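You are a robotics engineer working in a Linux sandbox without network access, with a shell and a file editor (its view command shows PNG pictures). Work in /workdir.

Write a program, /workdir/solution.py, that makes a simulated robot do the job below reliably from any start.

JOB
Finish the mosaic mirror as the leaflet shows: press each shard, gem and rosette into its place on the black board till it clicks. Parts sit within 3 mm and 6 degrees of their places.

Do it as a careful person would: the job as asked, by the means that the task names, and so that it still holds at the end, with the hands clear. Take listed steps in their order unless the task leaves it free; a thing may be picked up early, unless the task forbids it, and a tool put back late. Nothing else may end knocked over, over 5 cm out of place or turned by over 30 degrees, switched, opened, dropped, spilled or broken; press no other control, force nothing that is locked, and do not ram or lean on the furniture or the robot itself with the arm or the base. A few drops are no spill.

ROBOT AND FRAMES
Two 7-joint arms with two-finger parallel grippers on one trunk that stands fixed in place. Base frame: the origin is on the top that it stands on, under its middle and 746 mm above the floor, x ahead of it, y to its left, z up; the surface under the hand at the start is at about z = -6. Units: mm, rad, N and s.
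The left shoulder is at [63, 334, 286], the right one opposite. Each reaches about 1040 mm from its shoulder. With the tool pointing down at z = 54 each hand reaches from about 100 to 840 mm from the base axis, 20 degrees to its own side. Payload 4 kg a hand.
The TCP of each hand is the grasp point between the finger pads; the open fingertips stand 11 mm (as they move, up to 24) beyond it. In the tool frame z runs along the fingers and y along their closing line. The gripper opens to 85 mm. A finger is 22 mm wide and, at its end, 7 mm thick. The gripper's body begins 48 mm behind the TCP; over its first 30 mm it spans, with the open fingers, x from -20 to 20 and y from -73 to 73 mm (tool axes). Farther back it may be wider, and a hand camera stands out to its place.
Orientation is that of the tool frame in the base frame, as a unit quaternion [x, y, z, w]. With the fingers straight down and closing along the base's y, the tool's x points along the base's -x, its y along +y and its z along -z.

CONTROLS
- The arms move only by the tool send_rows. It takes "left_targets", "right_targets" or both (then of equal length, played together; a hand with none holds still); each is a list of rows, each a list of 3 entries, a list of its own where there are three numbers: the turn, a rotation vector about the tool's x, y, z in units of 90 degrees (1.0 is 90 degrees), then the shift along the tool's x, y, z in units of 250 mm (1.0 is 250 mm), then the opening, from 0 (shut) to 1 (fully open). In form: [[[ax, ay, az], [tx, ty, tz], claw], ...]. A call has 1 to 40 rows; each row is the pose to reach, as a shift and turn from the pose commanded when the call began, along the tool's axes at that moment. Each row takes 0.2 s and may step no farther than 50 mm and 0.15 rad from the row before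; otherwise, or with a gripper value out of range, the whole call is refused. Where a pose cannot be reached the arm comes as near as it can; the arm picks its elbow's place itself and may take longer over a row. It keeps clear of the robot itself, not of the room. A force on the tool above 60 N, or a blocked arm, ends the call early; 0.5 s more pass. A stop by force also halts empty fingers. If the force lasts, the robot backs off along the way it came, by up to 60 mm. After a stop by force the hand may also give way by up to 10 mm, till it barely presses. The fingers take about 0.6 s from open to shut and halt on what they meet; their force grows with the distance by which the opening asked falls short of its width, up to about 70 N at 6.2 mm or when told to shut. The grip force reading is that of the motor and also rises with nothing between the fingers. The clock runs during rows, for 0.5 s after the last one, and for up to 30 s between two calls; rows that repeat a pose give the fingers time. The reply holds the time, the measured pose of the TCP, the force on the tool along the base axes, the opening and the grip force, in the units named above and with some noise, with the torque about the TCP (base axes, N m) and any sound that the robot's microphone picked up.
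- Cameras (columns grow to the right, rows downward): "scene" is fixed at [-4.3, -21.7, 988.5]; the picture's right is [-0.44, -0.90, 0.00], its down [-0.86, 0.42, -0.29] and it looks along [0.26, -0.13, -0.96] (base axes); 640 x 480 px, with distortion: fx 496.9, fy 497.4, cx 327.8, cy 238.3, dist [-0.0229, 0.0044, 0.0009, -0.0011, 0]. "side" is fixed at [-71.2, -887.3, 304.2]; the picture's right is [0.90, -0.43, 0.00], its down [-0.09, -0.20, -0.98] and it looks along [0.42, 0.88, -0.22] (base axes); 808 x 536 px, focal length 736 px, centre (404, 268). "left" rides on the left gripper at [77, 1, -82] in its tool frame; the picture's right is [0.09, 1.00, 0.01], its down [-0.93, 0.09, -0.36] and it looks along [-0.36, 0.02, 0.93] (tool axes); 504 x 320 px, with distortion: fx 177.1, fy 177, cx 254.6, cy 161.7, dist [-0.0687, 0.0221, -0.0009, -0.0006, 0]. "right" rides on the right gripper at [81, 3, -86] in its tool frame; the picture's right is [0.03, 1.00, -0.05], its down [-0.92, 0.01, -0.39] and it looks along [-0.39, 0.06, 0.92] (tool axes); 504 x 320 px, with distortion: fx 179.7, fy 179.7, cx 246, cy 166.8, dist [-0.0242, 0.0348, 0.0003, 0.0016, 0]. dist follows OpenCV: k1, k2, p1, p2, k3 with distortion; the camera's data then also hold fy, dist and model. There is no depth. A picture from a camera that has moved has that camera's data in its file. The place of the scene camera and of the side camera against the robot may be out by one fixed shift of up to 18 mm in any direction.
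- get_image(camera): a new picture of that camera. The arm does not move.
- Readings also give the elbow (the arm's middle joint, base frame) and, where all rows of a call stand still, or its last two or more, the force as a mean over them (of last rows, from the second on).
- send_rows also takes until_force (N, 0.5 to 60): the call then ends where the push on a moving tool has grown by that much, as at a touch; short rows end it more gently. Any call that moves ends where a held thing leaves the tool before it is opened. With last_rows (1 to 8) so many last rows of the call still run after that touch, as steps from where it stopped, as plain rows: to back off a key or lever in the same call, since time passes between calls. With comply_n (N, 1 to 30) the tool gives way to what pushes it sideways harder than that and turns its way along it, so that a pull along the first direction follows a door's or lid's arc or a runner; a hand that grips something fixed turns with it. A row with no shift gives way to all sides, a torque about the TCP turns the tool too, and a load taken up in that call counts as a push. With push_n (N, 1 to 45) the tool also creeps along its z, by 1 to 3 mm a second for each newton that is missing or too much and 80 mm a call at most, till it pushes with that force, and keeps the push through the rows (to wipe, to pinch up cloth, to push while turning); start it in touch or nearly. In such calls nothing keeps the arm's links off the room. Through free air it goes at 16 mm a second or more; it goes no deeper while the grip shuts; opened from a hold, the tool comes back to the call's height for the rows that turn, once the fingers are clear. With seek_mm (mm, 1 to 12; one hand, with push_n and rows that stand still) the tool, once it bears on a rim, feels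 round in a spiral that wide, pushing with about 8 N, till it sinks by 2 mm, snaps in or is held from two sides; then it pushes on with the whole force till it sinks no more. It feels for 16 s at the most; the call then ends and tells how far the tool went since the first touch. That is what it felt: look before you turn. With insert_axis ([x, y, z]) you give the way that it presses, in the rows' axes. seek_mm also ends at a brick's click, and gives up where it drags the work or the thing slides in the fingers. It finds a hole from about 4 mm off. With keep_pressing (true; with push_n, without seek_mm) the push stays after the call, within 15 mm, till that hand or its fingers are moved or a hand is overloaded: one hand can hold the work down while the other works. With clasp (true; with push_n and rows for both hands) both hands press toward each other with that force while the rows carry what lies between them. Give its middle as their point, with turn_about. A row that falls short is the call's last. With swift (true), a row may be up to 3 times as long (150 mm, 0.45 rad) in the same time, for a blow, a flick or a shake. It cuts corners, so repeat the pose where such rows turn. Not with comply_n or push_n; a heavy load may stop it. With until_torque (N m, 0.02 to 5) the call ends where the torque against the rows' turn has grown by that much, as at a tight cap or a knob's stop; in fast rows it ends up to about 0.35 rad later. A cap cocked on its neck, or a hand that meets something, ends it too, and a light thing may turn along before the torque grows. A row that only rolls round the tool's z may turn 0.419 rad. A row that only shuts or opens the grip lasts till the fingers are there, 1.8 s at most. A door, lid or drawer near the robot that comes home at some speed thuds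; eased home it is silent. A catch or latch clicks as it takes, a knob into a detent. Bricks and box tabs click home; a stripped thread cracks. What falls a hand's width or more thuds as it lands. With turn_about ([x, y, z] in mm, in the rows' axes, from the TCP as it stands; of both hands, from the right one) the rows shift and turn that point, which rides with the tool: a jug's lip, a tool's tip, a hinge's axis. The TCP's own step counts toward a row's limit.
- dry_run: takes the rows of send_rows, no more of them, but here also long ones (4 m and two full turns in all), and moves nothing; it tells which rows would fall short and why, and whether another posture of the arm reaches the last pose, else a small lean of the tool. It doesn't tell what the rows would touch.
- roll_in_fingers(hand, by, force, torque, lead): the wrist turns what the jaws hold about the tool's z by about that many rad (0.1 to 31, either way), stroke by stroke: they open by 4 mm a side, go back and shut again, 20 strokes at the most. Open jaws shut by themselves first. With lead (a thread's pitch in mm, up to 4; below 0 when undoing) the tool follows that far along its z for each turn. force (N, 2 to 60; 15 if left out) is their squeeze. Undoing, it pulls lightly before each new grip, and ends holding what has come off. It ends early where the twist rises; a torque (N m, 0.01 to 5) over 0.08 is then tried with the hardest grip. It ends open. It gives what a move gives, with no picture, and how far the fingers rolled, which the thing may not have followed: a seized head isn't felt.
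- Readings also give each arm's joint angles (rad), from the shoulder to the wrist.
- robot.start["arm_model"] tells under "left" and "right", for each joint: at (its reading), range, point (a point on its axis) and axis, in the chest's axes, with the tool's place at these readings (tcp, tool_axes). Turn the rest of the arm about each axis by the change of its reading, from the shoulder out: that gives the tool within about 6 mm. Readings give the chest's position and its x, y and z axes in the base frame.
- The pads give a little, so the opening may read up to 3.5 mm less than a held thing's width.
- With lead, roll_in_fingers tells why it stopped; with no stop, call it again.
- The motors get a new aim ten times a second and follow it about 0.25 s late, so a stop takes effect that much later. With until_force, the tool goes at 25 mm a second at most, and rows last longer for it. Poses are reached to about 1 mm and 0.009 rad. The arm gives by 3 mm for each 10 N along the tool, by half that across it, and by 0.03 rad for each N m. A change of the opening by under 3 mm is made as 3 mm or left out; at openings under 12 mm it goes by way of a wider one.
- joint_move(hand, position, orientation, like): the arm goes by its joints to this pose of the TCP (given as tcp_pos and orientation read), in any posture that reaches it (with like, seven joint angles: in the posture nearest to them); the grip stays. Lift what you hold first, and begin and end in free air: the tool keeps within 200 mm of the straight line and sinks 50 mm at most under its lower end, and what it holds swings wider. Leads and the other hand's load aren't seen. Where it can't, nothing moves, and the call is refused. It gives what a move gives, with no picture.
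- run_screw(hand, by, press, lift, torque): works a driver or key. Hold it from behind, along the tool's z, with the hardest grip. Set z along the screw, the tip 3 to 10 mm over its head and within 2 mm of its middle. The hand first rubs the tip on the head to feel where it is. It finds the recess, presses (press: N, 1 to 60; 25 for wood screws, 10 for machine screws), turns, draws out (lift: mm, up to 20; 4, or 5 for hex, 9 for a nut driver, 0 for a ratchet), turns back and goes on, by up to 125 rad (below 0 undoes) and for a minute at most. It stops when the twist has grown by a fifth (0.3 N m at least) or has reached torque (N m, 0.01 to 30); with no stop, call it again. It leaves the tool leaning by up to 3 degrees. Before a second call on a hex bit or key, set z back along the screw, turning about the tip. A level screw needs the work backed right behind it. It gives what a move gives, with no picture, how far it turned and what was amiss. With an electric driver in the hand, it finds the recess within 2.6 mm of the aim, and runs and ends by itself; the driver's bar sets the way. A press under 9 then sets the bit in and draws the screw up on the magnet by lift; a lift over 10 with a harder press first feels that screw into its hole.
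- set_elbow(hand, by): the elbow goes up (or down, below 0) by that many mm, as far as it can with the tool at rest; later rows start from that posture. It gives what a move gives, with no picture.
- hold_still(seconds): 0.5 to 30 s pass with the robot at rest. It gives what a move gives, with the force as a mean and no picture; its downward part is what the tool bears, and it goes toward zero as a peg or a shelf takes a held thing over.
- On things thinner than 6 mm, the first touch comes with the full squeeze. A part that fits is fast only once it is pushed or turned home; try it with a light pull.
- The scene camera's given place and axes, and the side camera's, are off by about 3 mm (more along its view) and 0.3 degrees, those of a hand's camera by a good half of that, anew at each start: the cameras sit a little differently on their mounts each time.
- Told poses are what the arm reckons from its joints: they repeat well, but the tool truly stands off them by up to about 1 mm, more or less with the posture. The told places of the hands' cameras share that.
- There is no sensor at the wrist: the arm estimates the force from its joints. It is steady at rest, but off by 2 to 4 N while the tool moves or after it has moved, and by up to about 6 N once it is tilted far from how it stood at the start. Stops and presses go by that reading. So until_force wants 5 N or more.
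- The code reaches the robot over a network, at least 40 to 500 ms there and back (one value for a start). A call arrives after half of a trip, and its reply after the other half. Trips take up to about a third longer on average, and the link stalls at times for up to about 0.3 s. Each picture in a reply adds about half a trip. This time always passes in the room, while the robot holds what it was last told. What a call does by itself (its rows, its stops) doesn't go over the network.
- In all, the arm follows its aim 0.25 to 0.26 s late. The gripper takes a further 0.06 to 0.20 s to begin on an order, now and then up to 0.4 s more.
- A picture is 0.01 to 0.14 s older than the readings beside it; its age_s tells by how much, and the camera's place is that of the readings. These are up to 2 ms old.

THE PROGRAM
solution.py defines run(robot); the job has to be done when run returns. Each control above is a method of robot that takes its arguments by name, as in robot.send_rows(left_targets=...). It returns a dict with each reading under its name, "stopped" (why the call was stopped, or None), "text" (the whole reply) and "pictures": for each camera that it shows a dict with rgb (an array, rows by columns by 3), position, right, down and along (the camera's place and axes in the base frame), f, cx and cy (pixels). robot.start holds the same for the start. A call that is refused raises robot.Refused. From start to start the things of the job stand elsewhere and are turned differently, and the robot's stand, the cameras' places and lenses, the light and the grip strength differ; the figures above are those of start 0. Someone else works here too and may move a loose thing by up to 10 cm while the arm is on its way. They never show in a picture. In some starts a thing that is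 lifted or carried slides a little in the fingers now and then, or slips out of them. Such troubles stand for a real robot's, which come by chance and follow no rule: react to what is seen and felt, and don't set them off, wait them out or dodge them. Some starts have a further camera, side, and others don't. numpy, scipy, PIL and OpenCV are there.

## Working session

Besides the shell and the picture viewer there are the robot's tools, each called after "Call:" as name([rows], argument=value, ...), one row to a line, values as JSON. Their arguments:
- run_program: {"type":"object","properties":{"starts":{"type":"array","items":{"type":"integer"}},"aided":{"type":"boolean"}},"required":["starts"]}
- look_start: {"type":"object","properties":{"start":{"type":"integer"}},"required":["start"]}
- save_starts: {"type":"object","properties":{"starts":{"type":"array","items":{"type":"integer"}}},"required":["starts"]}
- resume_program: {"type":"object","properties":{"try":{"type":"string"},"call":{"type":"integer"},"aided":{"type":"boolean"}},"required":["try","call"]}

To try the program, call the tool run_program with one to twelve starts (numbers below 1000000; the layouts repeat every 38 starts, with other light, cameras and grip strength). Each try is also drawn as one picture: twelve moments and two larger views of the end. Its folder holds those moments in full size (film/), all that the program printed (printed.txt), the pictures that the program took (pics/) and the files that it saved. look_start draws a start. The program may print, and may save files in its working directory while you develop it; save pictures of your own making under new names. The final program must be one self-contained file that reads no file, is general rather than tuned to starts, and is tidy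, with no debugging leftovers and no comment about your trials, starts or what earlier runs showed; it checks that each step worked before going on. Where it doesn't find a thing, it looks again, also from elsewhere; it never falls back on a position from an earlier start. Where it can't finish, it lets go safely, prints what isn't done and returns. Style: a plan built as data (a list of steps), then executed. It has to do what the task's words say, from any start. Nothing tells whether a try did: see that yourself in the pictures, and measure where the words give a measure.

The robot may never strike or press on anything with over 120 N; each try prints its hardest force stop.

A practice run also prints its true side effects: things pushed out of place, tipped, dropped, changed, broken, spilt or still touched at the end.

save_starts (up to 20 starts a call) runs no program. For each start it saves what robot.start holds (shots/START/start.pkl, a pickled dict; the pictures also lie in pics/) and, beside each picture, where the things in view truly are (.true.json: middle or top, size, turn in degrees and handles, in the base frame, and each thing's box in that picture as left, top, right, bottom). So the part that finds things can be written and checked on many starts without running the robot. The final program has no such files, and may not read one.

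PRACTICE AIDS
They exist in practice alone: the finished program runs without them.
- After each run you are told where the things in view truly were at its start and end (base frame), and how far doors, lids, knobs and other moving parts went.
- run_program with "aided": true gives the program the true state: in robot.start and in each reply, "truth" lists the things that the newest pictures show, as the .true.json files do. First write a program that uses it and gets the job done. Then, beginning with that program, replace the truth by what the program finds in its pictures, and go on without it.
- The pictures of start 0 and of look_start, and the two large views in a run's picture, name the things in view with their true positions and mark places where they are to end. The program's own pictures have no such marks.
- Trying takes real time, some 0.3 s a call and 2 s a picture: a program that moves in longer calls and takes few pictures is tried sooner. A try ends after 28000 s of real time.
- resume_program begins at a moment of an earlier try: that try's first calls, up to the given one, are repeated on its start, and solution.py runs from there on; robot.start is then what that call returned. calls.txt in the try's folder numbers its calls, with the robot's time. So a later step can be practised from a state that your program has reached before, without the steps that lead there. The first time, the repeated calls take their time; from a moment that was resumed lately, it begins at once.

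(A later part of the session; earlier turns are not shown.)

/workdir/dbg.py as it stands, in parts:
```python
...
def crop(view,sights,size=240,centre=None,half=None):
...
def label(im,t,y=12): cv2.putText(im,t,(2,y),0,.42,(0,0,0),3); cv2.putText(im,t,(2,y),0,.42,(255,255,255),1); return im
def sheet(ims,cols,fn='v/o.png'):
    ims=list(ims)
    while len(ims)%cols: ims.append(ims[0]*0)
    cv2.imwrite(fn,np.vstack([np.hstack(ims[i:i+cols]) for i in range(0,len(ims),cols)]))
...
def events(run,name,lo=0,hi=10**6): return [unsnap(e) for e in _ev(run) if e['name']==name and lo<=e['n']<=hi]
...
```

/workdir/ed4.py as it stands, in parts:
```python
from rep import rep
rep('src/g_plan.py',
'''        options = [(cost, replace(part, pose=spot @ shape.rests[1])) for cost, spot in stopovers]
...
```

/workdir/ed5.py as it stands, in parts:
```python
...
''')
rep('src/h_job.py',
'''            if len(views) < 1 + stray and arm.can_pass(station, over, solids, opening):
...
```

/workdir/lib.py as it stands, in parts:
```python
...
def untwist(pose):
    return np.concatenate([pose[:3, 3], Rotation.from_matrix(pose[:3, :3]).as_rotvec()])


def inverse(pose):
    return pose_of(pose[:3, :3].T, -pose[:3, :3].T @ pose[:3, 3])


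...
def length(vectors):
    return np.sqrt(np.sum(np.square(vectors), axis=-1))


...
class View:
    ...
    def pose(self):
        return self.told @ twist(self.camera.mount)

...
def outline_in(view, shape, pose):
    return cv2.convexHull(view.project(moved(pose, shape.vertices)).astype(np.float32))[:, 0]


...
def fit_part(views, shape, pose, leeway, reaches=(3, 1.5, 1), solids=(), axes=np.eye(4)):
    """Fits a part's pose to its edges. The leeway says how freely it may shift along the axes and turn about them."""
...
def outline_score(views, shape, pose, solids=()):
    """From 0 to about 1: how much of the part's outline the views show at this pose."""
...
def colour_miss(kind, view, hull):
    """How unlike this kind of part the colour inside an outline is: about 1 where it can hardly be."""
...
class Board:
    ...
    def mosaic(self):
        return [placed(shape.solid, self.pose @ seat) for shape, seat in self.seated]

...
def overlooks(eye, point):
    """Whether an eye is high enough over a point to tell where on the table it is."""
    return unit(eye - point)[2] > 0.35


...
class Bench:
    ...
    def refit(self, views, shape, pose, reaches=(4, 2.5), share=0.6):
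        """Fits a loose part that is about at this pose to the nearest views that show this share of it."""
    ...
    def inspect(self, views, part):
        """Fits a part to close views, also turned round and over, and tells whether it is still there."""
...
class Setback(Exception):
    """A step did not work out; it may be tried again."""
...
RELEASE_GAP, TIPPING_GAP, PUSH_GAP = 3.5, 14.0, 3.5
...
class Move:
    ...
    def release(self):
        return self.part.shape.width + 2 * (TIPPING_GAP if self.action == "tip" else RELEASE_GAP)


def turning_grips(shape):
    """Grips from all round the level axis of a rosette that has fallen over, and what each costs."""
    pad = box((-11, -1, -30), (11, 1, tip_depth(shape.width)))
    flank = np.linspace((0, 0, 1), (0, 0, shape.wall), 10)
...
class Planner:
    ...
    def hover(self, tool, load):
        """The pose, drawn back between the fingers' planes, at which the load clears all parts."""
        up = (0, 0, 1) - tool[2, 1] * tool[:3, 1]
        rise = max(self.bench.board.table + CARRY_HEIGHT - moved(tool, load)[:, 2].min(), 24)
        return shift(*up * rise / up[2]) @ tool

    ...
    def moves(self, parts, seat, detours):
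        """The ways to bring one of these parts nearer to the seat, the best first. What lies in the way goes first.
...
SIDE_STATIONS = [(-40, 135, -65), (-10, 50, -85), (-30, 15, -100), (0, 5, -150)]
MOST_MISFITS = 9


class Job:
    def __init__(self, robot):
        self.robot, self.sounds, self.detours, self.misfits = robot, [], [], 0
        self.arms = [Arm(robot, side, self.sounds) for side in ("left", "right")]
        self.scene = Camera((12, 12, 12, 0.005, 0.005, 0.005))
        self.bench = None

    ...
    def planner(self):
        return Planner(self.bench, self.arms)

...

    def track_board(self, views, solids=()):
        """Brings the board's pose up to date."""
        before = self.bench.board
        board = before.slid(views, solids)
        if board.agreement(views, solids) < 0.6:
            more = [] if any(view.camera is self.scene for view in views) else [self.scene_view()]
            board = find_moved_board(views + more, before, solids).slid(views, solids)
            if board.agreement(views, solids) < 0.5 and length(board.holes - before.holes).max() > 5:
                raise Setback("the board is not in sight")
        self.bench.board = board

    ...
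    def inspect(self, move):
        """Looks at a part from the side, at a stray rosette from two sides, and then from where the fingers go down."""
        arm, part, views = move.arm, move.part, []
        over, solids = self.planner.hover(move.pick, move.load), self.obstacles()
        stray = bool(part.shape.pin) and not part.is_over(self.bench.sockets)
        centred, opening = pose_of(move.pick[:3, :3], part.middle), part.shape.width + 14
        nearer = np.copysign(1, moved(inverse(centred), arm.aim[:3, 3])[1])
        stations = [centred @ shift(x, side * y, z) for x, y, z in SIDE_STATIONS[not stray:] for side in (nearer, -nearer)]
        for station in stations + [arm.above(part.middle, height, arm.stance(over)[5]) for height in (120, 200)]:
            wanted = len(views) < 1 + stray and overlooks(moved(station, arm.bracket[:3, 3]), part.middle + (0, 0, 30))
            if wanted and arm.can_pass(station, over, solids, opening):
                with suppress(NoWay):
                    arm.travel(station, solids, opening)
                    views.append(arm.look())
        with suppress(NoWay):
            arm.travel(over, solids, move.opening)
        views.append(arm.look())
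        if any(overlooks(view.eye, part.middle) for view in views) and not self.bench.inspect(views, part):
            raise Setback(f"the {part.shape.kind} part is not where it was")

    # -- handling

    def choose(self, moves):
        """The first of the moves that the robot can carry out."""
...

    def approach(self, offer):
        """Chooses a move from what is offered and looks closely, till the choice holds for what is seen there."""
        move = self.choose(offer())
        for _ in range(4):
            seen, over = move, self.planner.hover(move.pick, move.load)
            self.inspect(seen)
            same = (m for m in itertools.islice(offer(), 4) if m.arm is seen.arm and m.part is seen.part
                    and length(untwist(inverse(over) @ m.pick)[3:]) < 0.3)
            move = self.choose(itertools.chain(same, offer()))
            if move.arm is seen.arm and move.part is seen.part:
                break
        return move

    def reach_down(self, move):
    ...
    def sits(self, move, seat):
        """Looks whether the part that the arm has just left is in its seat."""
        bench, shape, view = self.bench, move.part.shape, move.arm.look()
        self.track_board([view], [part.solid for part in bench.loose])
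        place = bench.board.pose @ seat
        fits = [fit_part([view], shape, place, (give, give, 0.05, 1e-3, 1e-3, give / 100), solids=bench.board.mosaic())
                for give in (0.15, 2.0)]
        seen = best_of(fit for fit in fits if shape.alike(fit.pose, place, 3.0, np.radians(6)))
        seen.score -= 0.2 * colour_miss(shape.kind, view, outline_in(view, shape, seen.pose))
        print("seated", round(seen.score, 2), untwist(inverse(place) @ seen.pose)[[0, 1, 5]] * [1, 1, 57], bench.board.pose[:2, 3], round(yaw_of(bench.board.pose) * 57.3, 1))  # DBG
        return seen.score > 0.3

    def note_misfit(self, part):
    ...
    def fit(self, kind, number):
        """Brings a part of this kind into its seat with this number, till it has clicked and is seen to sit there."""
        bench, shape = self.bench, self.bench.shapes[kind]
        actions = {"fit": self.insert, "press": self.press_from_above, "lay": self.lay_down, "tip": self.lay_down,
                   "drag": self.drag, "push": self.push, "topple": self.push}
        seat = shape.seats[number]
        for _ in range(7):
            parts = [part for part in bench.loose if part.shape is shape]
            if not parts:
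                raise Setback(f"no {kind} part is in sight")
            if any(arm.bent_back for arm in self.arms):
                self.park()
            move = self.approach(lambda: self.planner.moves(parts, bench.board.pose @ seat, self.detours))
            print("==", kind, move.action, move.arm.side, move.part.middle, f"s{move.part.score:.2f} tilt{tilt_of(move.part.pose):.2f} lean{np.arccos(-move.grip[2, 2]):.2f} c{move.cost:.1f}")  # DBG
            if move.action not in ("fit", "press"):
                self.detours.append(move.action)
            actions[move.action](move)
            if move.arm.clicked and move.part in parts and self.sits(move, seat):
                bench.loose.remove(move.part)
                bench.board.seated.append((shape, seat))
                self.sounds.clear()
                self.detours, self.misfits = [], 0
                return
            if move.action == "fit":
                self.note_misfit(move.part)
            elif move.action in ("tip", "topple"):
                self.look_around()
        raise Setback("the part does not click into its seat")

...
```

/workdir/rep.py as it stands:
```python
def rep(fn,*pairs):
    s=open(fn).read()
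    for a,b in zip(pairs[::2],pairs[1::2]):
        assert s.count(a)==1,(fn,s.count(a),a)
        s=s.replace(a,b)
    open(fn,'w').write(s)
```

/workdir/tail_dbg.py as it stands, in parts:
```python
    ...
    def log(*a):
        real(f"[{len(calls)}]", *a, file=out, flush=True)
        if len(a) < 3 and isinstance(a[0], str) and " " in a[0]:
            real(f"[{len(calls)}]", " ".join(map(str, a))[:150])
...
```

View /workdir/v/o.png

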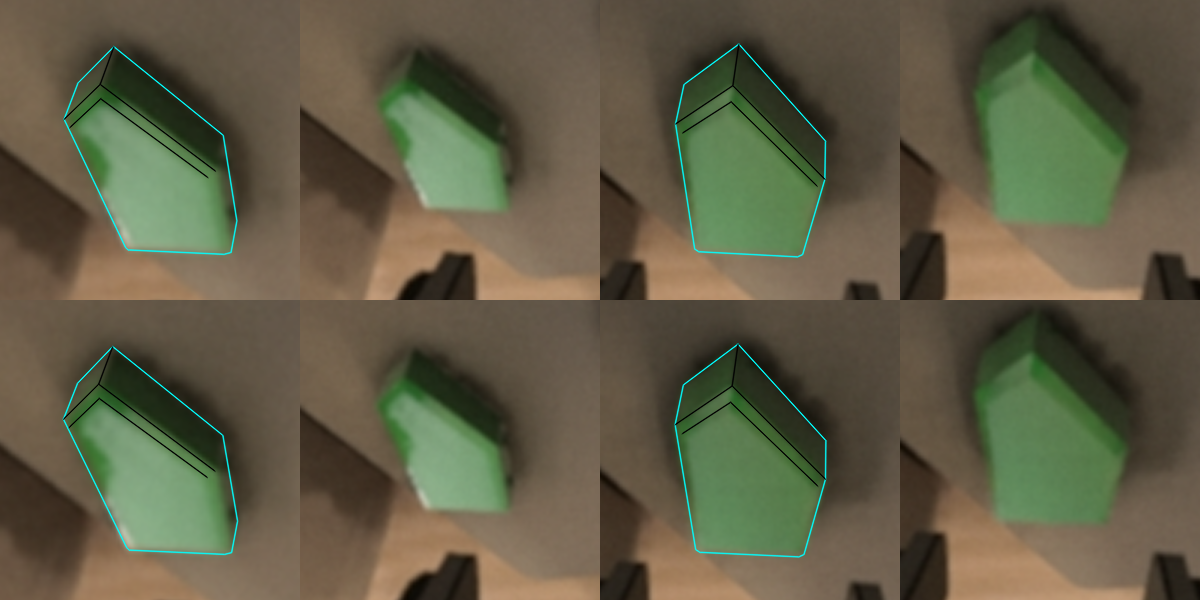

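```bash
cd /workdir && python - <<'E'
import glob,re,numpy as np
S=[];I=[]
for f in sorted(glob.glob('runs/0[123]*_start*/log.txt')):
    if int(f[5:8]) in (14,15,16,23,26,27) or int(f[5:8])<17: continue
    kind=''
    for l in open(f):
        m=re.match(r'\[(\d+)\] == (\w+) (\w+) .* s([\d.]+) tilt',l)
        if m: kind=m[2]; I.append((float(m[4]),f[5:-8],m[1],m[2],m[3]))
        m=re.match(r'\[(\d+)\] seated ([-\d.]+)',l)
        if m: S.append((float(m[2]),f[5:-8],m[1],kind))
print(len(S),sorted(S)[:14]); print(np.percentile([s[0] for s in S],[1,5,25,50]))
I=[i for i in I if '701988' not in i[1]]
print(len(I),sorted(I)[:14]); print(np.percentile([s[0] for s in I],[1,5,25,50]))
E
```

```text
909 [(0.31, '030_start701988', '269', 'red'), (0.41, '024_start699314', '136', 'yellow'), (0.43, '020_start94', '307', 'orange'), (0.43, '024_start701988', '388', 'orange'), (0.45, '021_start756571', '189', 'red'), (0.46, '028_start402119', '319', 'orange'), (0.48, '030_start701988', '338', 'orange'), (0.49, '017_start44', '290', 'orange'), (0.49, '017_start71', '314', 'orange'), (0.49, '020_start559870', '156', 'yellow'), (0.49, '028_start123977', '182', 'red'), (0.5, '017_start57', '289', 'orange'), (0.5, '018_start50', '226', 'red'), (0.5, '020_start167484', '164', 'pink')]
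[0.49 0.59 0.69 0.75]
998 [(0.45, '030_start693452', '266', 'green', 'lay'), (0.46, '030_start428305', '245', 'orange', 'lay'), (0.54, '017_start73', '243', 'orange', 'lay'), (0.56, '018_start75', '235', 'red', 'lay'), (0.56, '028_start944061', '324', 'red', 'fit'), (0.57, '028_start655237', '237', 'orange', 'lay'), (0.57, '030_start214403', '244', 'orange', 'lay'), (0.58, '017_start71', '225', 'red', 'fit'), (0.58, '018_start41', '246', 'orange', 'lay'), (0.59, '020_start559870', '213', 'green', 'fit'), (0.59, '024_start773609', '231', 'red', 'fit'), (0.59, '028_start338671', '172', 'red', 'lay'), (0.6, '021_start35480', '475', 'rosette', 'press'), (0.6, '024_start63605', '168', 'red', 'lay')]
[0.59 0.69 0.81 0.85]
```

```bash
cd /workdir && sed -n 70,100p dbg.py; cat > t62.py <<'E'
from dbg import *
ims=[]
for r,n in (('030_start701988',269),('024_start699314',136),('020_start94',307),('028_start402119',319)):
    e=events(r,'track_board',0,n)[-1]; job,views=e['after'][:2]; b=job['bench']; v=views[0]
    kind=[l.split()[2] for l in open(f'runs/{r}/log.txt') if '==' in l and int(l[1:l.index(']')])<n][-1]
    s=b.shapes[kind]; place=b.board.pose@s.seats[0]
    fits=[fit_part([v],s,place,(g,g,.05,1e-3,1e-3,g/100),solids=b.board.mosaic()) for g in (.15,2.)]
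    print(r,n,kind,[round(f.score,2) for f in fits],colour_miss(kind,v,outline_in(v,s,fits[0].pose)))
    ims.append(label(crop(v,fits[:1],300),f'{r[9:]}:{n}'))
for r,n in (('030_start693452',266),('030_start428305',245),('030_start837129',71),('028_start944061',285)):
    e=events(r,'inspect',0,n)[-1]; b,views,p=e['args']; s=p.shape
    f=b.refit(views,s,p.pose,(7,4,2.5))
    print(r,n,e['result'],p.middle,' fit',f.middle,round(f.score,2),[round(outline_score([v],s,f.pose),2) for v in views],[round(colour_miss(s.kind,v,outline_in(v,s,f.pose)),2) for v in views])
    ims+=[label(crop(v,[f],300),f'{r[9:]}:{n}') for v in (views*2)[-2:]]
sheet(ims,4)
E
python t62.py
```

```text
        if o['@']=='Bench': x.__dict__.setdefault('sockets',[])
        if o['@']=='View': x.rgb=x.rgb.astype(np.float32)
        return x
    return o.copy() if isinstance(o,np.ndarray) else o
@functools.lru_cache(2)
def _ev(run): return pickle.load(open(sorted(glob.glob(f'runs/*{run}/events.pkl'))[-1],'rb'))
def events(run,name,lo=0,hi=10**6): return [unsnap(e) for e in _ev(run) if e['name']==name and lo<=e['n']<=hi]
def scene_of(v,bench,k=1):
    im=bgr(v,tuple(v.size*k))
    for p in bench.loose:
        if v.sees(p.middle[None])[0]: cv2.polylines(im,[np.round((outline_in(v,p.shape,p.pose)+.5)*k*16-8).astype(np.int32)],True,(255,255,0),1,cv2.LINE_AA,4)
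    for t in bench.trays: draw_solid(im,v,placed(prism(rectangle(*TRAY_SIZE[:2])*bench.board.scale,-1,0),t),(0,0,255),k)
    draw_solid(im,v,bench.board.solids()[0],(0,255,0),k,bench.board.pose[2,3]-1)
    return im
030_start701988 269 red [np.float64(0.31), np.float64(0.31)] 0.003336674719685041
024_start699314 136 yellow [np.float64(0.4), np.float64(0.41)] 0.012046884051984263
020_start94 307 orange [np.float64(0.44), np.float64(0.37)] 0.02560860628810121
028_start402119 319 orange [np.float64(0.46), np.float64(0.57)] 0.003243612363973857
030_start693452 266 True [383.44 276.5   19.66]  fit [384.16 276.25  19.66] 0.45 [np.float64(0.67), np.float64(0.63)] [np.float64(1.09), np.float64(0.24)]
030_start428305 245 True [ 269.55 -358.18    8.9 ]  fit [ 268.42 -357.49    8.77] 0.45 [np.float64(0.66), np.float64(0.63)] [np.float64(0.96), np.float64(0.05)]
030_start837129 71 False [ 323.34 -369.2     9.58]  fit [ 322.25 -371.95    9.58] 0.04 [np.float64(0.54), np.float64(0.04)] [np.float64(0.03), np.float64(1.49)]
028_start944061 285 False [188.4  246.57  -1.53]  fit [187.49 258.62  -1.53] -0.18 [np.float64(0.16), np.float64(0.11)] [np.float64(0.94), np.float64(1.12)]
```

View /workdir/v/o.png

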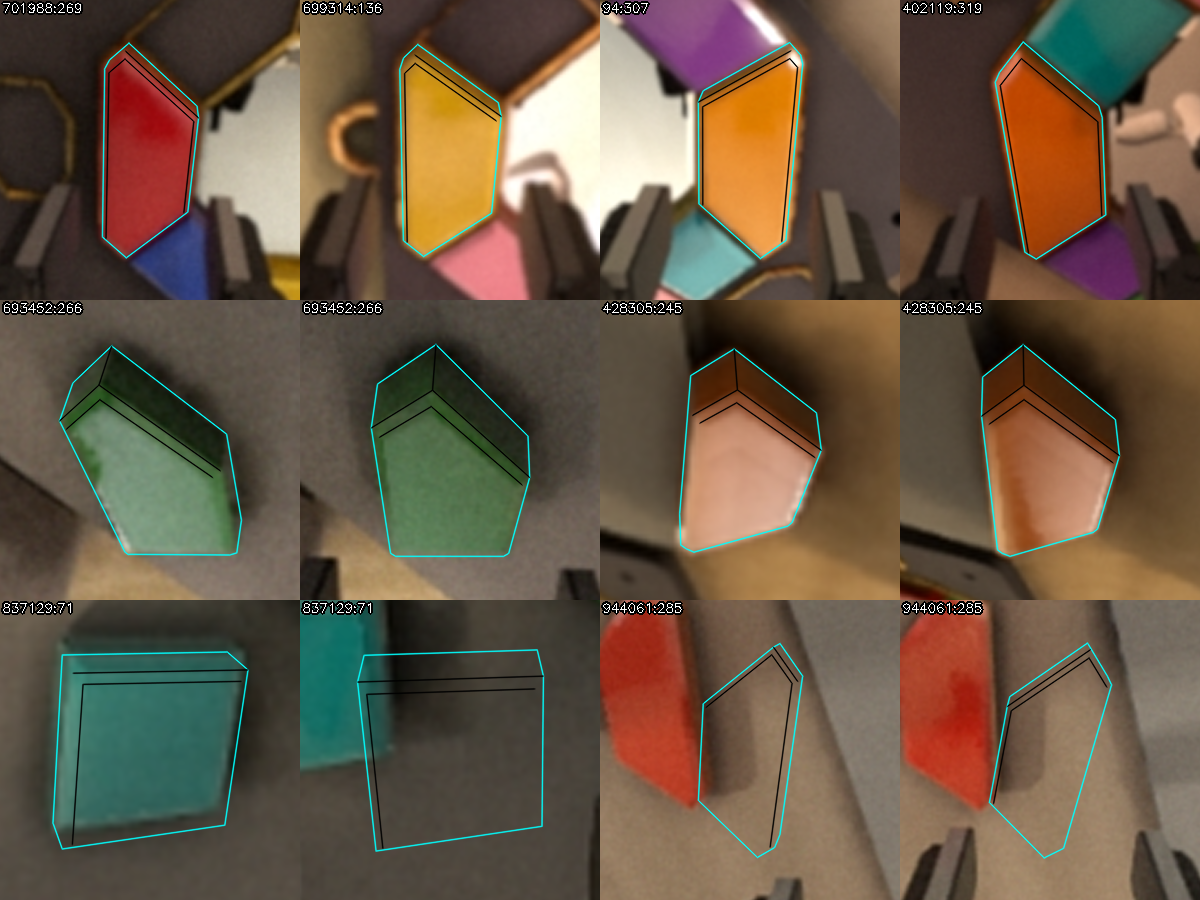

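```bash
cd /workdir && python - <<'E'
from rep import rep
rep('src/g_plan.py',
'''        return self.part.shape.width + 2 * (TIPPING_GAP if self.action == "tip" else RELEASE_GAP)
''','''        return self.part.shape.width + 2 * (TIPPING_GAP if self.action == "tip" else RELEASE_GAP)

    def begins_like(self, other):
        off = untwist(inverse(self.pick) @ other.pick)
        return self.arm is other.arm and self.action == other.action and length(off[:3]) < 25 and length(off[3:]) < 0.5
''')
rep('src/h_job.py',
'''        self.robot, self.sounds, self.detours, self.misfits = robot, [], [], 0
''','''        self.robot, self.sounds = robot, []
        self.begun, self.detours, self.misfits = [], [], 0  # what has been tried for the seat in hand
''',
'''        """Looks at a part from the side, at a stray rosette from two sides, and then from where the fingers go down."""
''','''        """Looks at a part from the side, at a stray rosette from two sides, and then from where the fingers go down.

        Tells whether the part is still there.
        """
''',
'''        if any(overlooks(view.eye, part.middle) for view in views) and not self.bench.inspect(views, part):
            raise Setback(f"the {part.shape.kind} part is not where it was")

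    # -- handling
''','''        return not any(overlooks(view.eye, part.middle) for view in views) or self.bench.inspect(views, part)

    # -- handling

    def note_begun(self, move):
        self.begun.append(replace(move, part=replace(move.part)))

    def repeats(self, move):
        return sum(move.begins_like(other) for other in self.begun)

    def offers(self, parts, seat):
        """The planner's moves, with those put last that have come to nothing several times."""
        stale = []
        for move in self.planner.moves(parts, self.bench.board.pose @ seat, self.detours):
            if self.repeats(move) < MOST_REPEATS:
                yield move
            else:
                stale.append(move)
        yield from stale
''',
'''    def approach(self, offer):
        """Chooses a move from what is offered and looks closely, till the choice holds for what is seen there."""
        move = self.choose(offer())
        for _ in range(4):
            seen, over = move, self.planner.hover(move.pick, move.load)
            self.inspect(seen)
            same = (m for m in itertools.islice(offer(), 4) if m.arm is seen.arm and m.part is seen.part
                    and length(untwist(inverse(over) @ m.pick)[3:]) < 0.3)
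            move = self.choose(itertools.chain(same, offer()))
            if move.arm is seen.arm and move.part is seen.part:
                break
        return move
''','''    def approach(self, parts, seat):
        """Chooses a move and looks closely, till the choice holds for what is seen there.

        Glare can spoil a close look, so a part that has been clearly found again in the same place is trusted.
        """
        move = self.choose(self.offers(parts, seat))
        for _ in range(4):
            seen, over = move, self.planner.hover(move.pick, move.load)
            if not self.inspect(seen) and not (self.repeats(seen) and seen.part.score > 0.6):
                self.note_begun(seen)
                raise Setback(f"the {seen.part.shape.kind} part is not seen where it was")
            same = (m for m in itertools.islice(self.offers(parts, seat), 4) if m.arm is seen.arm and m.part is seen.part
                    and length(untwist(inverse(over) @ m.pick)[3:]) < 0.3)
            move = self.choose(itertools.chain(same, self.offers(parts, seat)))
            if move.arm is seen.arm and move.part is seen.part:
                break
        self.note_begun(move)
        return move
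''',
'''        return seen.score > 0.3
''','''        return seen.score > 0.2
''',
'''            move = self.approach(lambda: self.planner.moves(parts, bench.board.pose @ seat, self.detours))
''','''            move = self.approach(parts, seat)
''',
'''                self.detours, self.misfits = [], 0
''','''                self.begun, self.detours, self.misfits = [], [], 0
''',
'''MOST_MISFITS = 9
''','''MOST_REPEATS, MOST_MISFITS = 3, 9
''')
E
sh build.sh; python undefined.py lib.py
```

```text
(no output)
```

Call:
run_program(starts=[975640,110523,247866,384209,520552,656895,793238,929581,165924,302267])

```text
start 975640: the program ran to its end; ended at 1001 s after 662 calls; force stops 0; side effects: none; picture: runs/031_start975640/film.png
truly, at the start (base frame, mm): black mirror board middle [329.0, -63.0, 9.0], turned -99.0 degrees; blue shard middle [319.0, -297.0, 20.0], turned -20.0 degrees; yellow shard middle [207.0, 198.0, 15.0], turned -17.0 degrees; pink shard middle [291.0, -385.0, 20.0], turned -44.0 degrees; teal shard middle [184.0, -392.0, 20.0], turned 86.0 degrees; orange shard middle [182.0, -310.0, 20.0], turned -5.0 degrees; purple shard middle [502.0, 208.0, 20.0], turned 69.0 degrees; green shard middle [382.0, 280.0, 20.0], turned 99.0 degrees; red shard middle [252.0, 298.0, 20.0], turned -46.0 degrees; white gem middle [402.0, 172.0, 20.0], turned 22.0 degrees; white gem middle [401.0, -341.0, 20.0], turned -159.0 degrees; gold rosette middle [499.0, 266.0, 15.0], turned -77.0 degrees; gold rosette middle [410.0, -274.0, 15.0], turned -32.0 degrees; gold rosette middle [473.0, 113.0, 15.0], turned 133.0 degrees; gold rosette middle [386.0, -428.0, 15.0], turned -30.0 degrees; mirror leaflet middle [610.0, -99.0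, 132.0], turned -97.0 degrees
truly, at the end (base frame, mm): black mirror board middle [326.0, -77.0, 9.0], turned -101.0 degrees; blue shard middle [357.0, -136.0, 22.0], turned -102.0 degrees; yellow shard middle [387.0, -87.0, 22.0], turned -101.0 degrees; pink shard middle [374.0, -27.0, 22.0], turned -102.0 degrees; teal shard middle [329.0, -2.0, 22.0], turned -101.0 degrees; orange shard middle [269.0, -6.0, 22.0], turned -101.0 degrees; purple shard middle [243.0, -56.0, 22.0], turned -101.0 degrees; green shard middle [247.0, -113.0, 22.0], turned -101.0 degrees; red shard middle [301.0, -147.0, 22.0], turned -101.0 degrees; white gem middle [339.0, 48.0, 22.0], turned 79.0 degrees; white gem middle [289.0, -197.0, 22.0], turned -101.0 degrees; gold rosette middle [264.0, 64.0, 17.0], turned -13.0 degrees; gold rosette middle [365.0, -212.0, 17.0], turned -13.0 degrees; gold rosette middle [414.0, 33.0, 17.0], turned 107.0 degrees; gold rosette middle [214.0, -182.0, 17.0], turned -71.0 degrees; purple t-shirt middle [371.0, -602.0, 39.0], its own corners (two of the hem, then the upper outer ends) [[388.0, -524.0, 5.0], [394.0, -601.0, 5.0], [271.0, -604.0, 4.0], [453.0, -554.0, 6.0]], the middle of its top edge [305.0, -684.0, 5.0], 17% lying open
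[359] press in the green shard: the green part is not seen where it was
[662] The mosaic mirror is finished.

start 110523: the program ran to its end; ended at 1160 s after 675 calls; force stops 0; side effects: none; picture: runs/031_start110523/film.png
truly, at the start (base frame, mm): black mirror board middle [308.0, -253.0, 8.0], turned -100.0 degrees; blue shard middle [374.0, -27.0, 19.0], turned 3.0 degrees; yellow shard middle [275.0, -2.0, 19.0], turned -71.0 degrees; pink shard middle [381.0, 70.0, 19.0], turned -108.0 degrees; teal shard middle [187.0, -569.0, 19.0], turned -9.0 degrees; orange shard middle [96.0, -460.0, 7.0], turned 92.0 degrees; purple shard middle [288.0, -490.0, 19.0], turned 38.0 degrees; green shard middle [274.0, -559.0, 19.0], turned 33.0 degrees; red shard middle [280.0, 161.0, 15.0], turned -17.0 degrees; white gem middle [492.0, -37.0, 19.0], turned 33.0 degrees; white gem middle [367.0, -550.0, 19.0], turned -150.0 degrees; gold rosette middle [474.0, 73.0, 14.0], turned 5.0 degrees; gold rosette middle [382.0, -468.0, 14.0], turned -162.0 degrees; gold rosette middle [449.0, -74.0, 14.0], turned -16.0 degrees; gold rosette middle [357.0, -614.0, 14.0], turned -151.0 degrees; purple t-shirt middle [343.0, -793.0, 39.0], its own corners (two of the hem, then the upper outer ends) [[361.0, -714.0, 5.0], [366.0, -792.0, 5.0], [243.0, -793.0, 4.0], [425.0, -746.0, 6.0]], the middle of its top edge [275.0, -874.0, 5.0], 17% lying open
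truly, at the end (base frame, mm): black mirror board middle [307.0, -252.0, 8.0], turned -100.0 degrees; blue shard middle [339.0, -308.0, 21.0], turned -100.0 degrees; yellow shard middle [366.0, -260.0, 21.0], turned -100.0 degrees; pink shard middle [353.0, -203.0, 21.0], turned -100.0 degrees; teal shard middle [308.0, -180.0, 21.0], turned -100.0 degrees; orange shard middle [251.0, -186.0, 21.0], turned -101.0 degrees; purple shard middle [228.0, -234.0, 21.0], turned -100.0 degrees; green shard middle [233.0, -288.0, 21.0], turned -100.0 degrees; red shard middle [286.0, -320.0, 21.0], turned -100.0 degrees; white gem middle [317.0, -132.0, 21.0], turned 80.0 degrees; white gem middle [276.0, -368.0, 21.0], turned -99.0 degrees; gold rosette middle [245.0, -119.0, 16.0], turned 21.0 degrees; gold rosette middle [348.0, -381.0, 16.0], turned -134.0 degrees; gold rosette middle [389.0, -144.0, 16.0], turned -39.0 degrees; gold rosette middle [203.0, -356.0, 16.0], turned 141.0 degrees; second shard tray middle [272.0, -524.0, 5.0], turned -100.0 degrees
[310] press in the green shard: the left arm did not get there: stopped in row 16 (left hand): the held thing left the tool; the commanded pose is now the m
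[675] The mosaic mirror is finished.

start 247866: the program ran to its end; ended at 707 s after 458 calls; force stops 0; side effects: none; picture: runs/031_start247866/film.png
truly, at the start (base frame, mm): black mirror board middle [333.0, -90.0, 9.0], turned -90.0 degrees; blue shard middle [429.0, 185.0, 20.0], turned 22.0 degrees; yellow shard middle [206.0, 276.0, 20.0], turned -128.0 degrees; pink shard middle [331.0, 229.0, 20.0], turned 164.0 degrees; teal shard middle [226.0, -432.0, 20.0], turned -104.0 degrees; orange shard middle [182.0, -315.0, 16.0], turned -90.0 degrees; purple shard middle [341.0, 116.0, 20.0], turned 106.0 degrees; green shard middle [379.0, -418.0, 20.0], turned -17.0 degrees; red shard middle [216.0, 112.0, 20.0], turned 107.0 degrees; white gem middle [363.0, -319.0, 20.0], turned -85.0 degrees; white gem middle [430.0, -353.0, 20.0], turned 32.0 degrees; gold rosette middle [441.0, 269.0, 15.0], turned -61.0 degrees; gold rosette middle [439.0, -297.0, 15.0], turned -17.0 degrees; gold rosette middle [443.0, 117.0, 15.0], turned 152.0 degrees; gold rosette middle [435.0, -449.0, 15.0], turned 109.0 degrees; mirror leaflet middle [599.0, -32.0, 132.0], turned -91.0 degrees
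truly, at the end (base frame, mm): black mirror board middle [332.0, -90.0, 9.0], turned -90.0 degrees; blue shard middle [375.0, -141.0, 22.0], turned -90.0 degrees; yellow shard middle [393.0, -89.0, 22.0], turned -90.0 degrees; pink shard middle [370.0, -34.0, 22.0], turned -90.0 degrees; teal shard middle [321.0, -18.0, 22.0], turned -90.0 degrees; orange shard middle [265.0, -34.0, 22.0], turned -90.0 degrees; purple shard middle [249.0, -87.0, 22.0], turned -90.0 degrees; green shard middle [264.0, -140.0, 22.0], turned -90.0 degrees; red shard middle [323.0, -162.0, 22.0], turned -90.0 degrees; white gem middle [321.0, 32.0, 22.0], turned -90.0 degrees; white gem middle [321.0, -213.0, 22.0], turned 90.0 degrees; gold rosette middle [246.0, 32.0, 17.0], turned -32.0 degrees; gold rosette middle [397.0, -213.0, 17.0], turned -1.0 degrees; gold rosette middle [396.0, 32.0, 17.0], turned 151.0 degrees; gold rosette middle [246.0, -213.0, 17.0], turned 62.0 degrees
[97] press in the pink shard: the pink part is not seen where it was
[458] The mosaic mirror is finished.

start 384209: the program ran to its end; ended at 816 s after 462 calls; force stops 0; side effects: none; picture: runs/031_start384209/film.png
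truly, at the start (base frame, mm): black mirror board middle [337.0, -79.0, 5.0], turned -78.0 degrees; blue shard middle [381.0, 197.0, 16.0], turned 168.0 degrees; yellow shard middle [189.0, 99.0, 16.0], turned 62.0 degrees; pink shard middle [402.0, -354.0, 16.0], turned -149.0 degrees; teal shard middle [324.0, -424.0, 16.0], turned -104.0 degrees; orange shard middle [161.0, 260.0, 16.0], turned -58.0 degrees; purple shard middle [266.0, 180.0, 16.0], turned -146.0 degrees; green shard middle [256.0, 253.0, 16.0], turned 155.0 degrees; red shard middle [271.0, -311.0, 16.0], turned -26.0 degrees; white gem middle [367.0, -261.0, 16.0], turned 97.0 degrees; white gem middle [508.0, -349.0, 16.0], turned -99.0 degrees; gold rosette middle [371.0, 280.0, 11.0], turned -101.0 degrees; gold rosette middle [469.0, -255.0, 11.0], turned 52.0 degrees; gold rosette middle [399.0, 135.0, 11.0], turned 151.0 degrees; gold rosette middle [497.0, -399.0, 11.0], turned 164.0 degrees; mirror leaflet middle [594.0, 7.0, 129.0], turned -80.0 degrees
truly, at the end (base frame, mm): black mirror board middle [338.0, -78.0, 5.0], turned -78.0 degrees; blue shard middle [388.0, -117.0, 18.0], turned -78.0 degrees; yellow shard middle [395.0, -64.0, 18.0], turned -79.0 degrees; pink shard middle [362.0, -17.0, 18.0], turned -78.0 degrees; teal shard middle [313.0, -12.0, 18.0], turned -78.0 degrees; orange shard middle [262.0, -38.0, 18.0], turned -78.0 degrees; purple shard middle [258.0, -91.0, 18.0], turned -78.0 degrees; green shard middle [283.0, -139.0, 18.0], turned -78.0 degrees; red shard middle [343.0, -148.0, 18.0], turned -78.0 degrees; white gem middle [303.0, 36.0, 18.0], turned 102.0 degrees; white gem middle [352.0, -196.0, 18.0], turned -78.0 degrees; gold rosette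 middle [231.0, 21.0, 13.0], turned -80.0 degrees; gold rosette middle [423.0, -181.0, 13.0], turned 56.0 degrees; gold rosette middle [374.0, 51.0, 13.0], turned 125.0 degrees; gold rosette middle [281.0, -211.0, 13.0], turned 101.0 degrees; blue shorts middle [364.0, 458.0, 34.0], its own corners (two of the hem, then the upper outer ends) [[366.0, 505.0, 2.0], [240.0, 472.0, 2.0], [261.0, 369.0, 6.0], [412.0, 372.0, 3.0]], the middle of its top edge [294.0, 424.0, 2.0], 18% lying open
[232] press in the purple shard: the purple part is not seen where it was
[462] The mosaic mirror is finished.

start 520552: the program ran to its end; ended at 760 s after 503 calls; force stops 0; side effects: none; picture: runs/031_start520552/film.png
truly, at the start (base frame, mm): black mirror board middle [329.0, -63.0, 9.0], turned -99.0 degrees; blue shard middle [319.0, -297.0, 20.0], turned -20.0 degrees; yellow shard middle [209.0, 198.0, 15.0], turned -18.0 degrees; pink shard middle [291.0, -385.0, 20.0], turned -44.0 degrees; teal shard middle [184.0, -392.0, 20.0], turned 86.0 degrees; orange shard middle [182.0, -310.0, 20.0], turned -5.0 degrees; purple shard middle [502.0, 208.0, 20.0], turned 69.0 degrees; green shard middle [382.0, 280.0, 20.0], turned 99.0 degrees; red shard middle [252.0, 298.0, 20.0], turned -46.0 degrees; white gem middle [402.0, 172.0, 20.0], turned 22.0 degrees; white gem middle [401.0, -341.0, 20.0], turned -159.0 degrees; gold rosette middle [499.0, 266.0, 15.0], turned -77.0 degrees; gold rosette middle [410.0, -274.0, 15.0], turned -32.0 degrees; gold rosette middle [473.0, 113.0, 15.0], turned 133.0 degrees; gold rosette middle [386.0, -428.0, 15.0], turned -30.0 degrees; first shard tray middle [384.0, 207.0, 6.0], turned -100.0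 degrees
truly, at the end (base frame, mm): black mirror board middle [328.0, -62.0, 9.0], turned -99.0 degrees; blue shard middle [362.0, -119.0, 22.0], turned -99.0 degrees; yellow shard middle [390.0, -70.0, 22.0], turned -99.0 degrees; pink shard middle [375.0, -10.0, 22.0], turned -99.0 degrees; teal shard middle [329.0, 13.0, 22.0], turned -99.0 degrees; orange shard middle [270.0, 7.0, 22.0], turned -99.0 degrees; purple shard middle [245.0, -44.0, 22.0], turned -99.0 degrees; green shard middle [252.0, -101.0, 22.0], turned -99.0 degrees; red shard middle [307.0, -133.0, 22.0], turned -99.0 degrees; white gem middle [337.0, 64.0, 22.0], turned 81.0 degrees; white gem middle [297.0, -183.0, 22.0], turned -100.0 degrees; gold rosette middle [262.0, 76.0, 17.0], turned -38.0 degrees; gold rosette middle [372.0, -196.0, 17.0], turned -10.0 degrees; gold rosette middle [413.0, 52.0, 17.0], turned 117.0 degrees; gold rosette middle [221.0, -171.0, 17.0], turned -35.0 degrees; purple t-shirt middle [371.0, -602.0, 39.0], its own corners (two of the hem, then the upper outer ends) [[388.0, -523.0, 5.0], [394.0, -601.0, 5.0], [271.0, -604.0, 4.0], [453.0, -554.0, 6.0]], the middle of its top edge [305.0, -684.0, 5.0], 17% lying open
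[339] press in gem 2: the gem part is not seen where it was
[503] The mosaic mirror is finished.

start 656895: the program ran to its end; ended at 810 s after 489 calls; force stops 0; side effects: none; picture: runs/031_start656895/film.png
truly, at the start (base frame, mm): black mirror board middle [369.0, -46.0, 0.0], turned -81.0 degrees; blue shard middle [502.0, -321.0, 10.0], turned -180.0 degrees; yellow shard middle [282.0, 281.0, 10.0], turned -113.0 degrees; pink shard middle [388.0, 255.0, 10.0], turned 125.0 degrees; teal shard middle [324.0, -370.0, 10.0], turned 117.0 degrees; orange shard middle [303.0, -273.0, 10.0], turned -134.0 degrees; purple shard middle [385.0, 151.0, 10.0], turned 53.0 degrees; green shard middle [374.0, -398.0, 10.0], turned -144.0 degrees; red shard middle [171.0, 285.0, -2.0], turned -14.0 degrees; white gem middle [491.0, 246.0, 10.0], turned 140.0 degrees; white gem middle [416.0, -219.0, 10.0], turned 113.0 degrees; gold rosette middle [449.0, 312.0, 6.0], turned 143.0 degrees; gold rosette middle [478.0, -248.0, 6.0], turned -12.0 degrees; gold rosette middle [459.0, 169.0, 6.0], turned -58.0 degrees; gold rosette middle [484.0, -391.0, 6.0], turned -66.0 degrees; mirror leaflet middle [643.0, -20.0, 124.0], turned -88.0 degrees
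truly, at the end (base frame, mm): black mirror board middle [311.0, -56.0, 0.0], turned -82.0 degrees; blue shard middle [357.0, -97.0, 12.0], turned -82.0 degrees; yellow shard middle [368.0, -46.0, 12.0], turned -81.0 degrees; pink shard middle [338.0, 3.0, 12.0], turned -82.0 degrees; teal shard middle [291.0, 10.0, 12.0], turned -81.0 degrees; orange shard middle [241.0, -12.0, 12.0], turned -82.0 degrees; purple shard middle [233.0, -63.0, 12.0], turned -82.0 degrees; green shard middle [255.0, -111.0, 12.0], turned -82.0 degrees; red shard middle [312.0, -124.0, 12.0], turned -82.0 degrees; white gem middle [284.0, 57.0, 12.0], turned 98.0 degrees; white gem middle [318.0, -171.0, 12.0], turned 99.0 degrees; gold rosette middle [214.0, 47.0, 8.0], turned 155.0 degrees; gold rosette middle [388.0, -161.0, 8.0], turned 35.0 degrees; gold rosette middle [354.0, 68.0, 8.0], turned -83.0 degrees; gold rosette middle [248.0, -182.0, 8.0], turned -113.0 degrees
[60] find the board and the parts: the board was not felt
[489] The mosaic mirror is finished.

start 793238: the program ran to its end; ended at 739 s after 464 calls; force stops 0; side effects: none; picture: runs/031_start793238/film.png
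truly, at the start (base frame, mm): black mirror board middle [321.0, -98.0, 3.0], turned -99.0 degrees; blue shard middle [456.0, 172.0, 14.0], turned -145.0 degrees; yellow shard middle [189.0, -298.0, 14.0], turned 79.0 degrees; pink shard middle [344.0, 223.0, 14.0], turned 177.0 degrees; teal shard middle [197.0, -393.0, 14.0], turned -148.0 degrees; orange shard middle [257.0, 167.0, 14.0], turned -96.0 degrees; purple shard middle [295.0, -292.0, 14.0], turned 143.0 degrees; green shard middle [261.0, -361.0, 14.0], turned 79.0 degrees; red shard middle [243.0, 326.0, 7.0], turned 71.0 degrees; white gem middle [396.0, 109.0, 14.0], turned -177.0 degrees; white gem middle [410.0, -384.0, 14.0], turned -35.0 degrees; gold rosette middle [483.0, 231.0, 9.0], turned 155.0 degrees; gold rosette middle [393.0, -315.0, 9.0], turned -155.0 degrees; gold rosette middle [460.0, 82.0, 9.0], turned -168.0 degrees; gold rosette middle [372.0, -464.0, 9.0], turned 77.0 degrees; mirror leaflet middle [594.0, -153.0, 126.0], turned -100.0 degrees
truly, at the end (base frame, mm): black mirror board middle [223.0, -80.0, 3.0], turned -99.0 degrees; blue shard middle [257.0, -135.0, 16.0], turned -98.0 degrees; yellow shard middle [283.0, -87.0, 16.0], turned -98.0 degrees; pink shard middle [268.0, -30.0, 16.0], turned -98.0 degrees; teal shard middle [223.0, -8.0, 16.0], turned -99.0 degrees; orange shard middle [165.0, -14.0, 16.0], turned -99.0 degrees; purple shard middle [142.0, -64.0, 16.0], turned -98.0 degrees; green shard middle [149.0, -118.0, 16.0], turned -98.0 degrees; red shard middle [203.0, -149.0, 16.0], turned -98.0 degrees; white gem middle [231.0, 42.0, 16.0], turned -98.0 degrees; white gem middle [194.0, -198.0, 16.0], turned -98.0 degrees; gold rosette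 middle [157.0, 53.0, 11.0], turned -158.0 degrees; gold rosette middle [267.0, -209.0, 11.0], turned -128.0 degrees; gold rosette middle [304.0, 31.0, 11.0], turned -164.0 degrees; gold rosette middle [121.0, -187.0, 11.0], turned 87.0 degrees
[33] find the board and the parts: the board was not felt
[464] The mosaic mirror is finished.

start 929581: the program ran to its end; ended at 1092 s after 684 calls; force stops 1, the hardest at 60 N; side effects: none; picture: runs/031_start929581/film.png
truly, at the start (base frame, mm): black mirror board middle [266.0, -123.0, 4.0], turned 9.0 degrees; blue shard middle [317.0, 103.0, 14.0], turned 42.0 degrees; yellow shard middle [241.0, 72.0, 14.0], turned 114.0 degrees; pink shard middle [373.0, -464.0, 14.0], turned 150.0 degrees; teal shard middle [262.0, -482.0, 14.0], turned 13.0 degrees; orange shard middle [181.0, -362.0, 2.0], turned 89.0 degrees; purple shard middle [444.0, -411.0, 14.0], turned 140.0 degrees; green shard middle [324.0, 182.0, 14.0], turned -151.0 degrees; red shard middle [108.0, 180.0, 2.0], turned -113.0 degrees; white gem middle [400.0, 135.0, 14.0], turned -35.0 degrees; white gem middle [389.0, -316.0, 14.0], turned 70.0 degrees; gold rosette middle [405.0, 216.0, 10.0], turned 57.0 degrees; gold rosette middle [459.0, -314.0, 10.0], turned -38.0 degrees; gold rosette middle [421.0, 67.0, 10.0], turned 15.0 degrees; gold rosette middle [469.0, -464.0, 10.0], turned -29.0 degrees; purple t-shirt middle [489.0, -639.0, 34.0], its own corners (two of the hem, then the upper outer ends) [[488.0, -558.0, 0.0], [512.0, -633.0, 0.0], [392.0, -663.0, 0.0], [558.0, -573.0, 1.0]], the middle of its top edge [444.0, -734.0, 0.0], 17% lying open
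truly, at the end (base frame, mm): black mirror board middle [334.0, -131.0, 4.0], turned 7.0 degrees; blue shard middle [379.0, -84.0, 16.0], turned 7.0 degrees; yellow shard middle [325.0, -72.0, 16.0], turned 7.0 degrees; pink shard middle [274.0, -102.0, 16.0], turned 7.0 degrees; teal shard middle [265.0, -151.0, 16.0], turned 7.0 degrees; orange shard middle [287.0, -204.0, 16.0], turned 7.0 degrees; purple shard middle [341.0, -213.0, 16.0], turned 7.0 degrees; green shard middle [391.0, -192.0, 16.0], turned 7.0 degrees; red shard middle [406.0, -132.0, 16.0], turned 7.0 degrees; white gem middle [456.0, -128.0, 16.0], turned 7.0 degrees; white gem middle [216.0, -157.0, 16.0], turned -173.0 degrees; gold rosette middle [465.0, -201.0, 12.0], turned 6.0 degrees; gold rosette middle [447.0, -54.0, 12.0], turned -21.0 degrees; gold rosette middle [207.0, -84.0, 12.0], turned 36.0 degrees; gold rosette middle [225.0, -231.0, 12.0], turned -66.0 degrees
[56] find the board and the parts: the board is not where it seemed to be
[216] press in the blue shard: the left arm did not get there: stopped in row 8 (left hand): the held thing left the tool; the commanded pose is now the mea
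[395] press in the orange shard: the left arm did not get there: stopped in row 5 (left hand): the held thing left the tool; the commanded pose is now the m
[587] press in rosette 2: the right arm did not get there: stopped in row 4 (right hand): the held thing left the tool; the commanded pose is now the measur
[684] The mosaic mirror is finished.

start 165924: the program ran to its end; ended at 645 s after 394 calls; force stops 0; side effects: none; picture: runs/031_start165924/film.png
truly, at the start (base frame, mm): black mirror board middle [324.0, -79.0, 3.0], turned -97.0 degrees; blue shard middle [331.0, -290.0, 13.0], turned -36.0 degrees; yellow shard middle [171.0, -293.0, 13.0], turned 68.0 degrees; pink shard middle [393.0, 245.0, 13.0], turned 93.0 degrees; teal shard middle [209.0, -394.0, 13.0], turned -106.0 degrees; orange shard middle [287.0, 106.0, 13.0], turned -118.0 degrees; purple shard middle [408.0, -345.0, 13.0], turned 8.0 degrees; green shard middle [291.0, -391.0, 13.0], turned -41.0 degrees; red shard middle [188.0, 276.0, 1.0], turned -67.0 degrees; white gem middle [494.0, 158.0, 13.0], turned 166.0 degrees; white gem middle [390.0, 161.0, 13.0], turned 51.0 degrees; gold rosette middle [483.0, 256.0, 9.0], turned 16.0 degrees; gold rosette middle [400.0, -295.0, 9.0], turned 165.0 degrees; gold rosette middle [466.0, 108.0, 9.0], turned 153.0 degrees; gold rosette middle [387.0, -444.0, 9.0], turned -79.0 degrees; mirror leaflet middle [605.0, -140.0, 126.0], turned -98.0 degrees
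truly, at the end (base frame, mm): black mirror board middle [322.0, -79.0, 3.0], turned -98.0 degrees; blue shard middle [357.0, -133.0, 15.0], turned -98.0 degrees; yellow shard middle [382.0, -85.0, 15.0], turned -98.0 degrees; pink shard middle [366.0, -28.0, 15.0], turned -98.0 degrees; teal shard middle [321.0, -7.0, 15.0], turned -98.0 degrees; orange shard middle [264.0, -15.0, 15.0], turned -98.0 degrees; purple shard middle [242.0, -64.0, 15.0], turned -98.0 degrees; green shard middle [250.0, -118.0, 15.0], turned -98.0 degrees; red shard middle [304.0, -148.0, 15.0], turned -98.0 degrees; white gem middle [295.0, -197.0, 15.0], turned -98.0 degrees; white gem middle [327.0, 42.0, 15.0], turned 82.0 degrees; gold rosette middle [255.0, 52.0, 11.0], turned 20.0 degrees; gold rosette middle [368.0, -206.0, 11.0], turned -156.0 degrees; gold rosette middle [400.0, 32.0, 11.0], turned 143.0 degrees; gold rosette middle [222.0, -187.0, 11.0], turned -98.0 degrees; purple t-shirt middle [380.0, -617.0, 33.0], its own corners (two of the hem, then the upper outer ends) [[395.0, -538.0, -1.0], [403.0, -616.0, -1.0], [280.0, -621.0, -1.0], [460.0, -567.0, 1.0]], the middle of its top edge [316.0, -700.0, -1.0], 17% lying open
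[394] The mosaic mirror is finished.

start 302267: the program ran to its end; ended at 857 s after 465 calls; force stops 0; side effects: none; picture: runs/031_start302267/film.png
truly, at the start (base frame, mm): black mirror board middle [333.0, -61.0, 6.0], turned -78.0 degrees; blue shard middle [402.0, -285.0, 17.0], turned -99.0 degrees; yellow shard middle [263.0, -306.0, 17.0], turned -56.0 degrees; pink shard middle [401.0, -372.0, 17.0], turned 48.0 degrees; teal shard middle [349.0, -412.0, 17.0], turned -27.0 degrees; orange shard middle [183.0, 118.0, 17.0], turned 151.0 degrees; purple shard middle [532.0, -312.0, 17.0], turned 93.0 degrees; green shard middle [269.0, 253.0, 17.0], turned -72.0 degrees; red shard middle [115.0, 211.0, 13.0], turned -70.0 degrees; white gem middle [297.0, 147.0, 17.0], turned -173.0 degrees; white gem middle [362.0, 229.0, 17.0], turned -136.0 degrees; gold rosette middle [369.0, 308.0, 12.0], turned 76.0 degrees; gold rosette middle [492.0, -226.0, 12.0], turned -97.0 degrees; gold rosette middle [403.0, 154.0, 12.0], turned 167.0 degrees; gold rosette middle [531.0, -378.0, 12.0], turned -6.0 degrees; mirror leaflet middle [607.0, 19.0, 129.0], turned -79.0 degrees
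truly, at the end (base frame, mm): black mirror board middle [333.0, -62.0, 6.0], turned -78.0 degrees; blue shard middle [387.0, -104.0, 19.0], turned -77.0 degrees; yellow shard middle [394.0, -47.0, 19.0], turned -77.0 degrees; pink shard middle [358.0, 4.0, 19.0], turned -77.0 degrees; teal shard middle [306.0, 8.0, 19.0], turned -77.0 degrees; orange shard middle [252.0, -20.0, 19.0], turned -78.0 degrees; purple shard middle [248.0, -77.0, 19.0], turned -77.0 degrees; green shard middle [275.0, -127.0, 19.0], turned -78.0 degrees; red shard middle [339.0, -137.0, 19.0], turned -77.0 degrees; white gem middle [295.0, 60.0, 19.0], turned 103.0 degrees; white gem middle [349.0, -189.0, 19.0], turned 103.0 degrees; gold rosette middle [219.0, 43.0, 14.0], turned 99.0 degrees; gold rosette middle [425.0, -172.0, 14.0], turned -103.0 degrees; gold rosette middle [370.0, 76.0, 14.0], turned 166.0 degrees; gold rosette middle [273.0, -205.0, 14.0], turned -45.0 degrees; blue shorts middle [352.0, 480.0, 33.0], its own corners (two of the hem, then the upper outer ends) [[353.0, 527.0, 1.0], [228.0, 490.0, 1.0], [252.0, 388.0, 5.0], [402.0, 395.0, 2.0]], the middle of its top edge [283.0, 444.0, 1.0], 18% lying open
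[117] press in the yellow shard: the yellow part is not seen where it was
[465] The mosaic mirror is finished.
```

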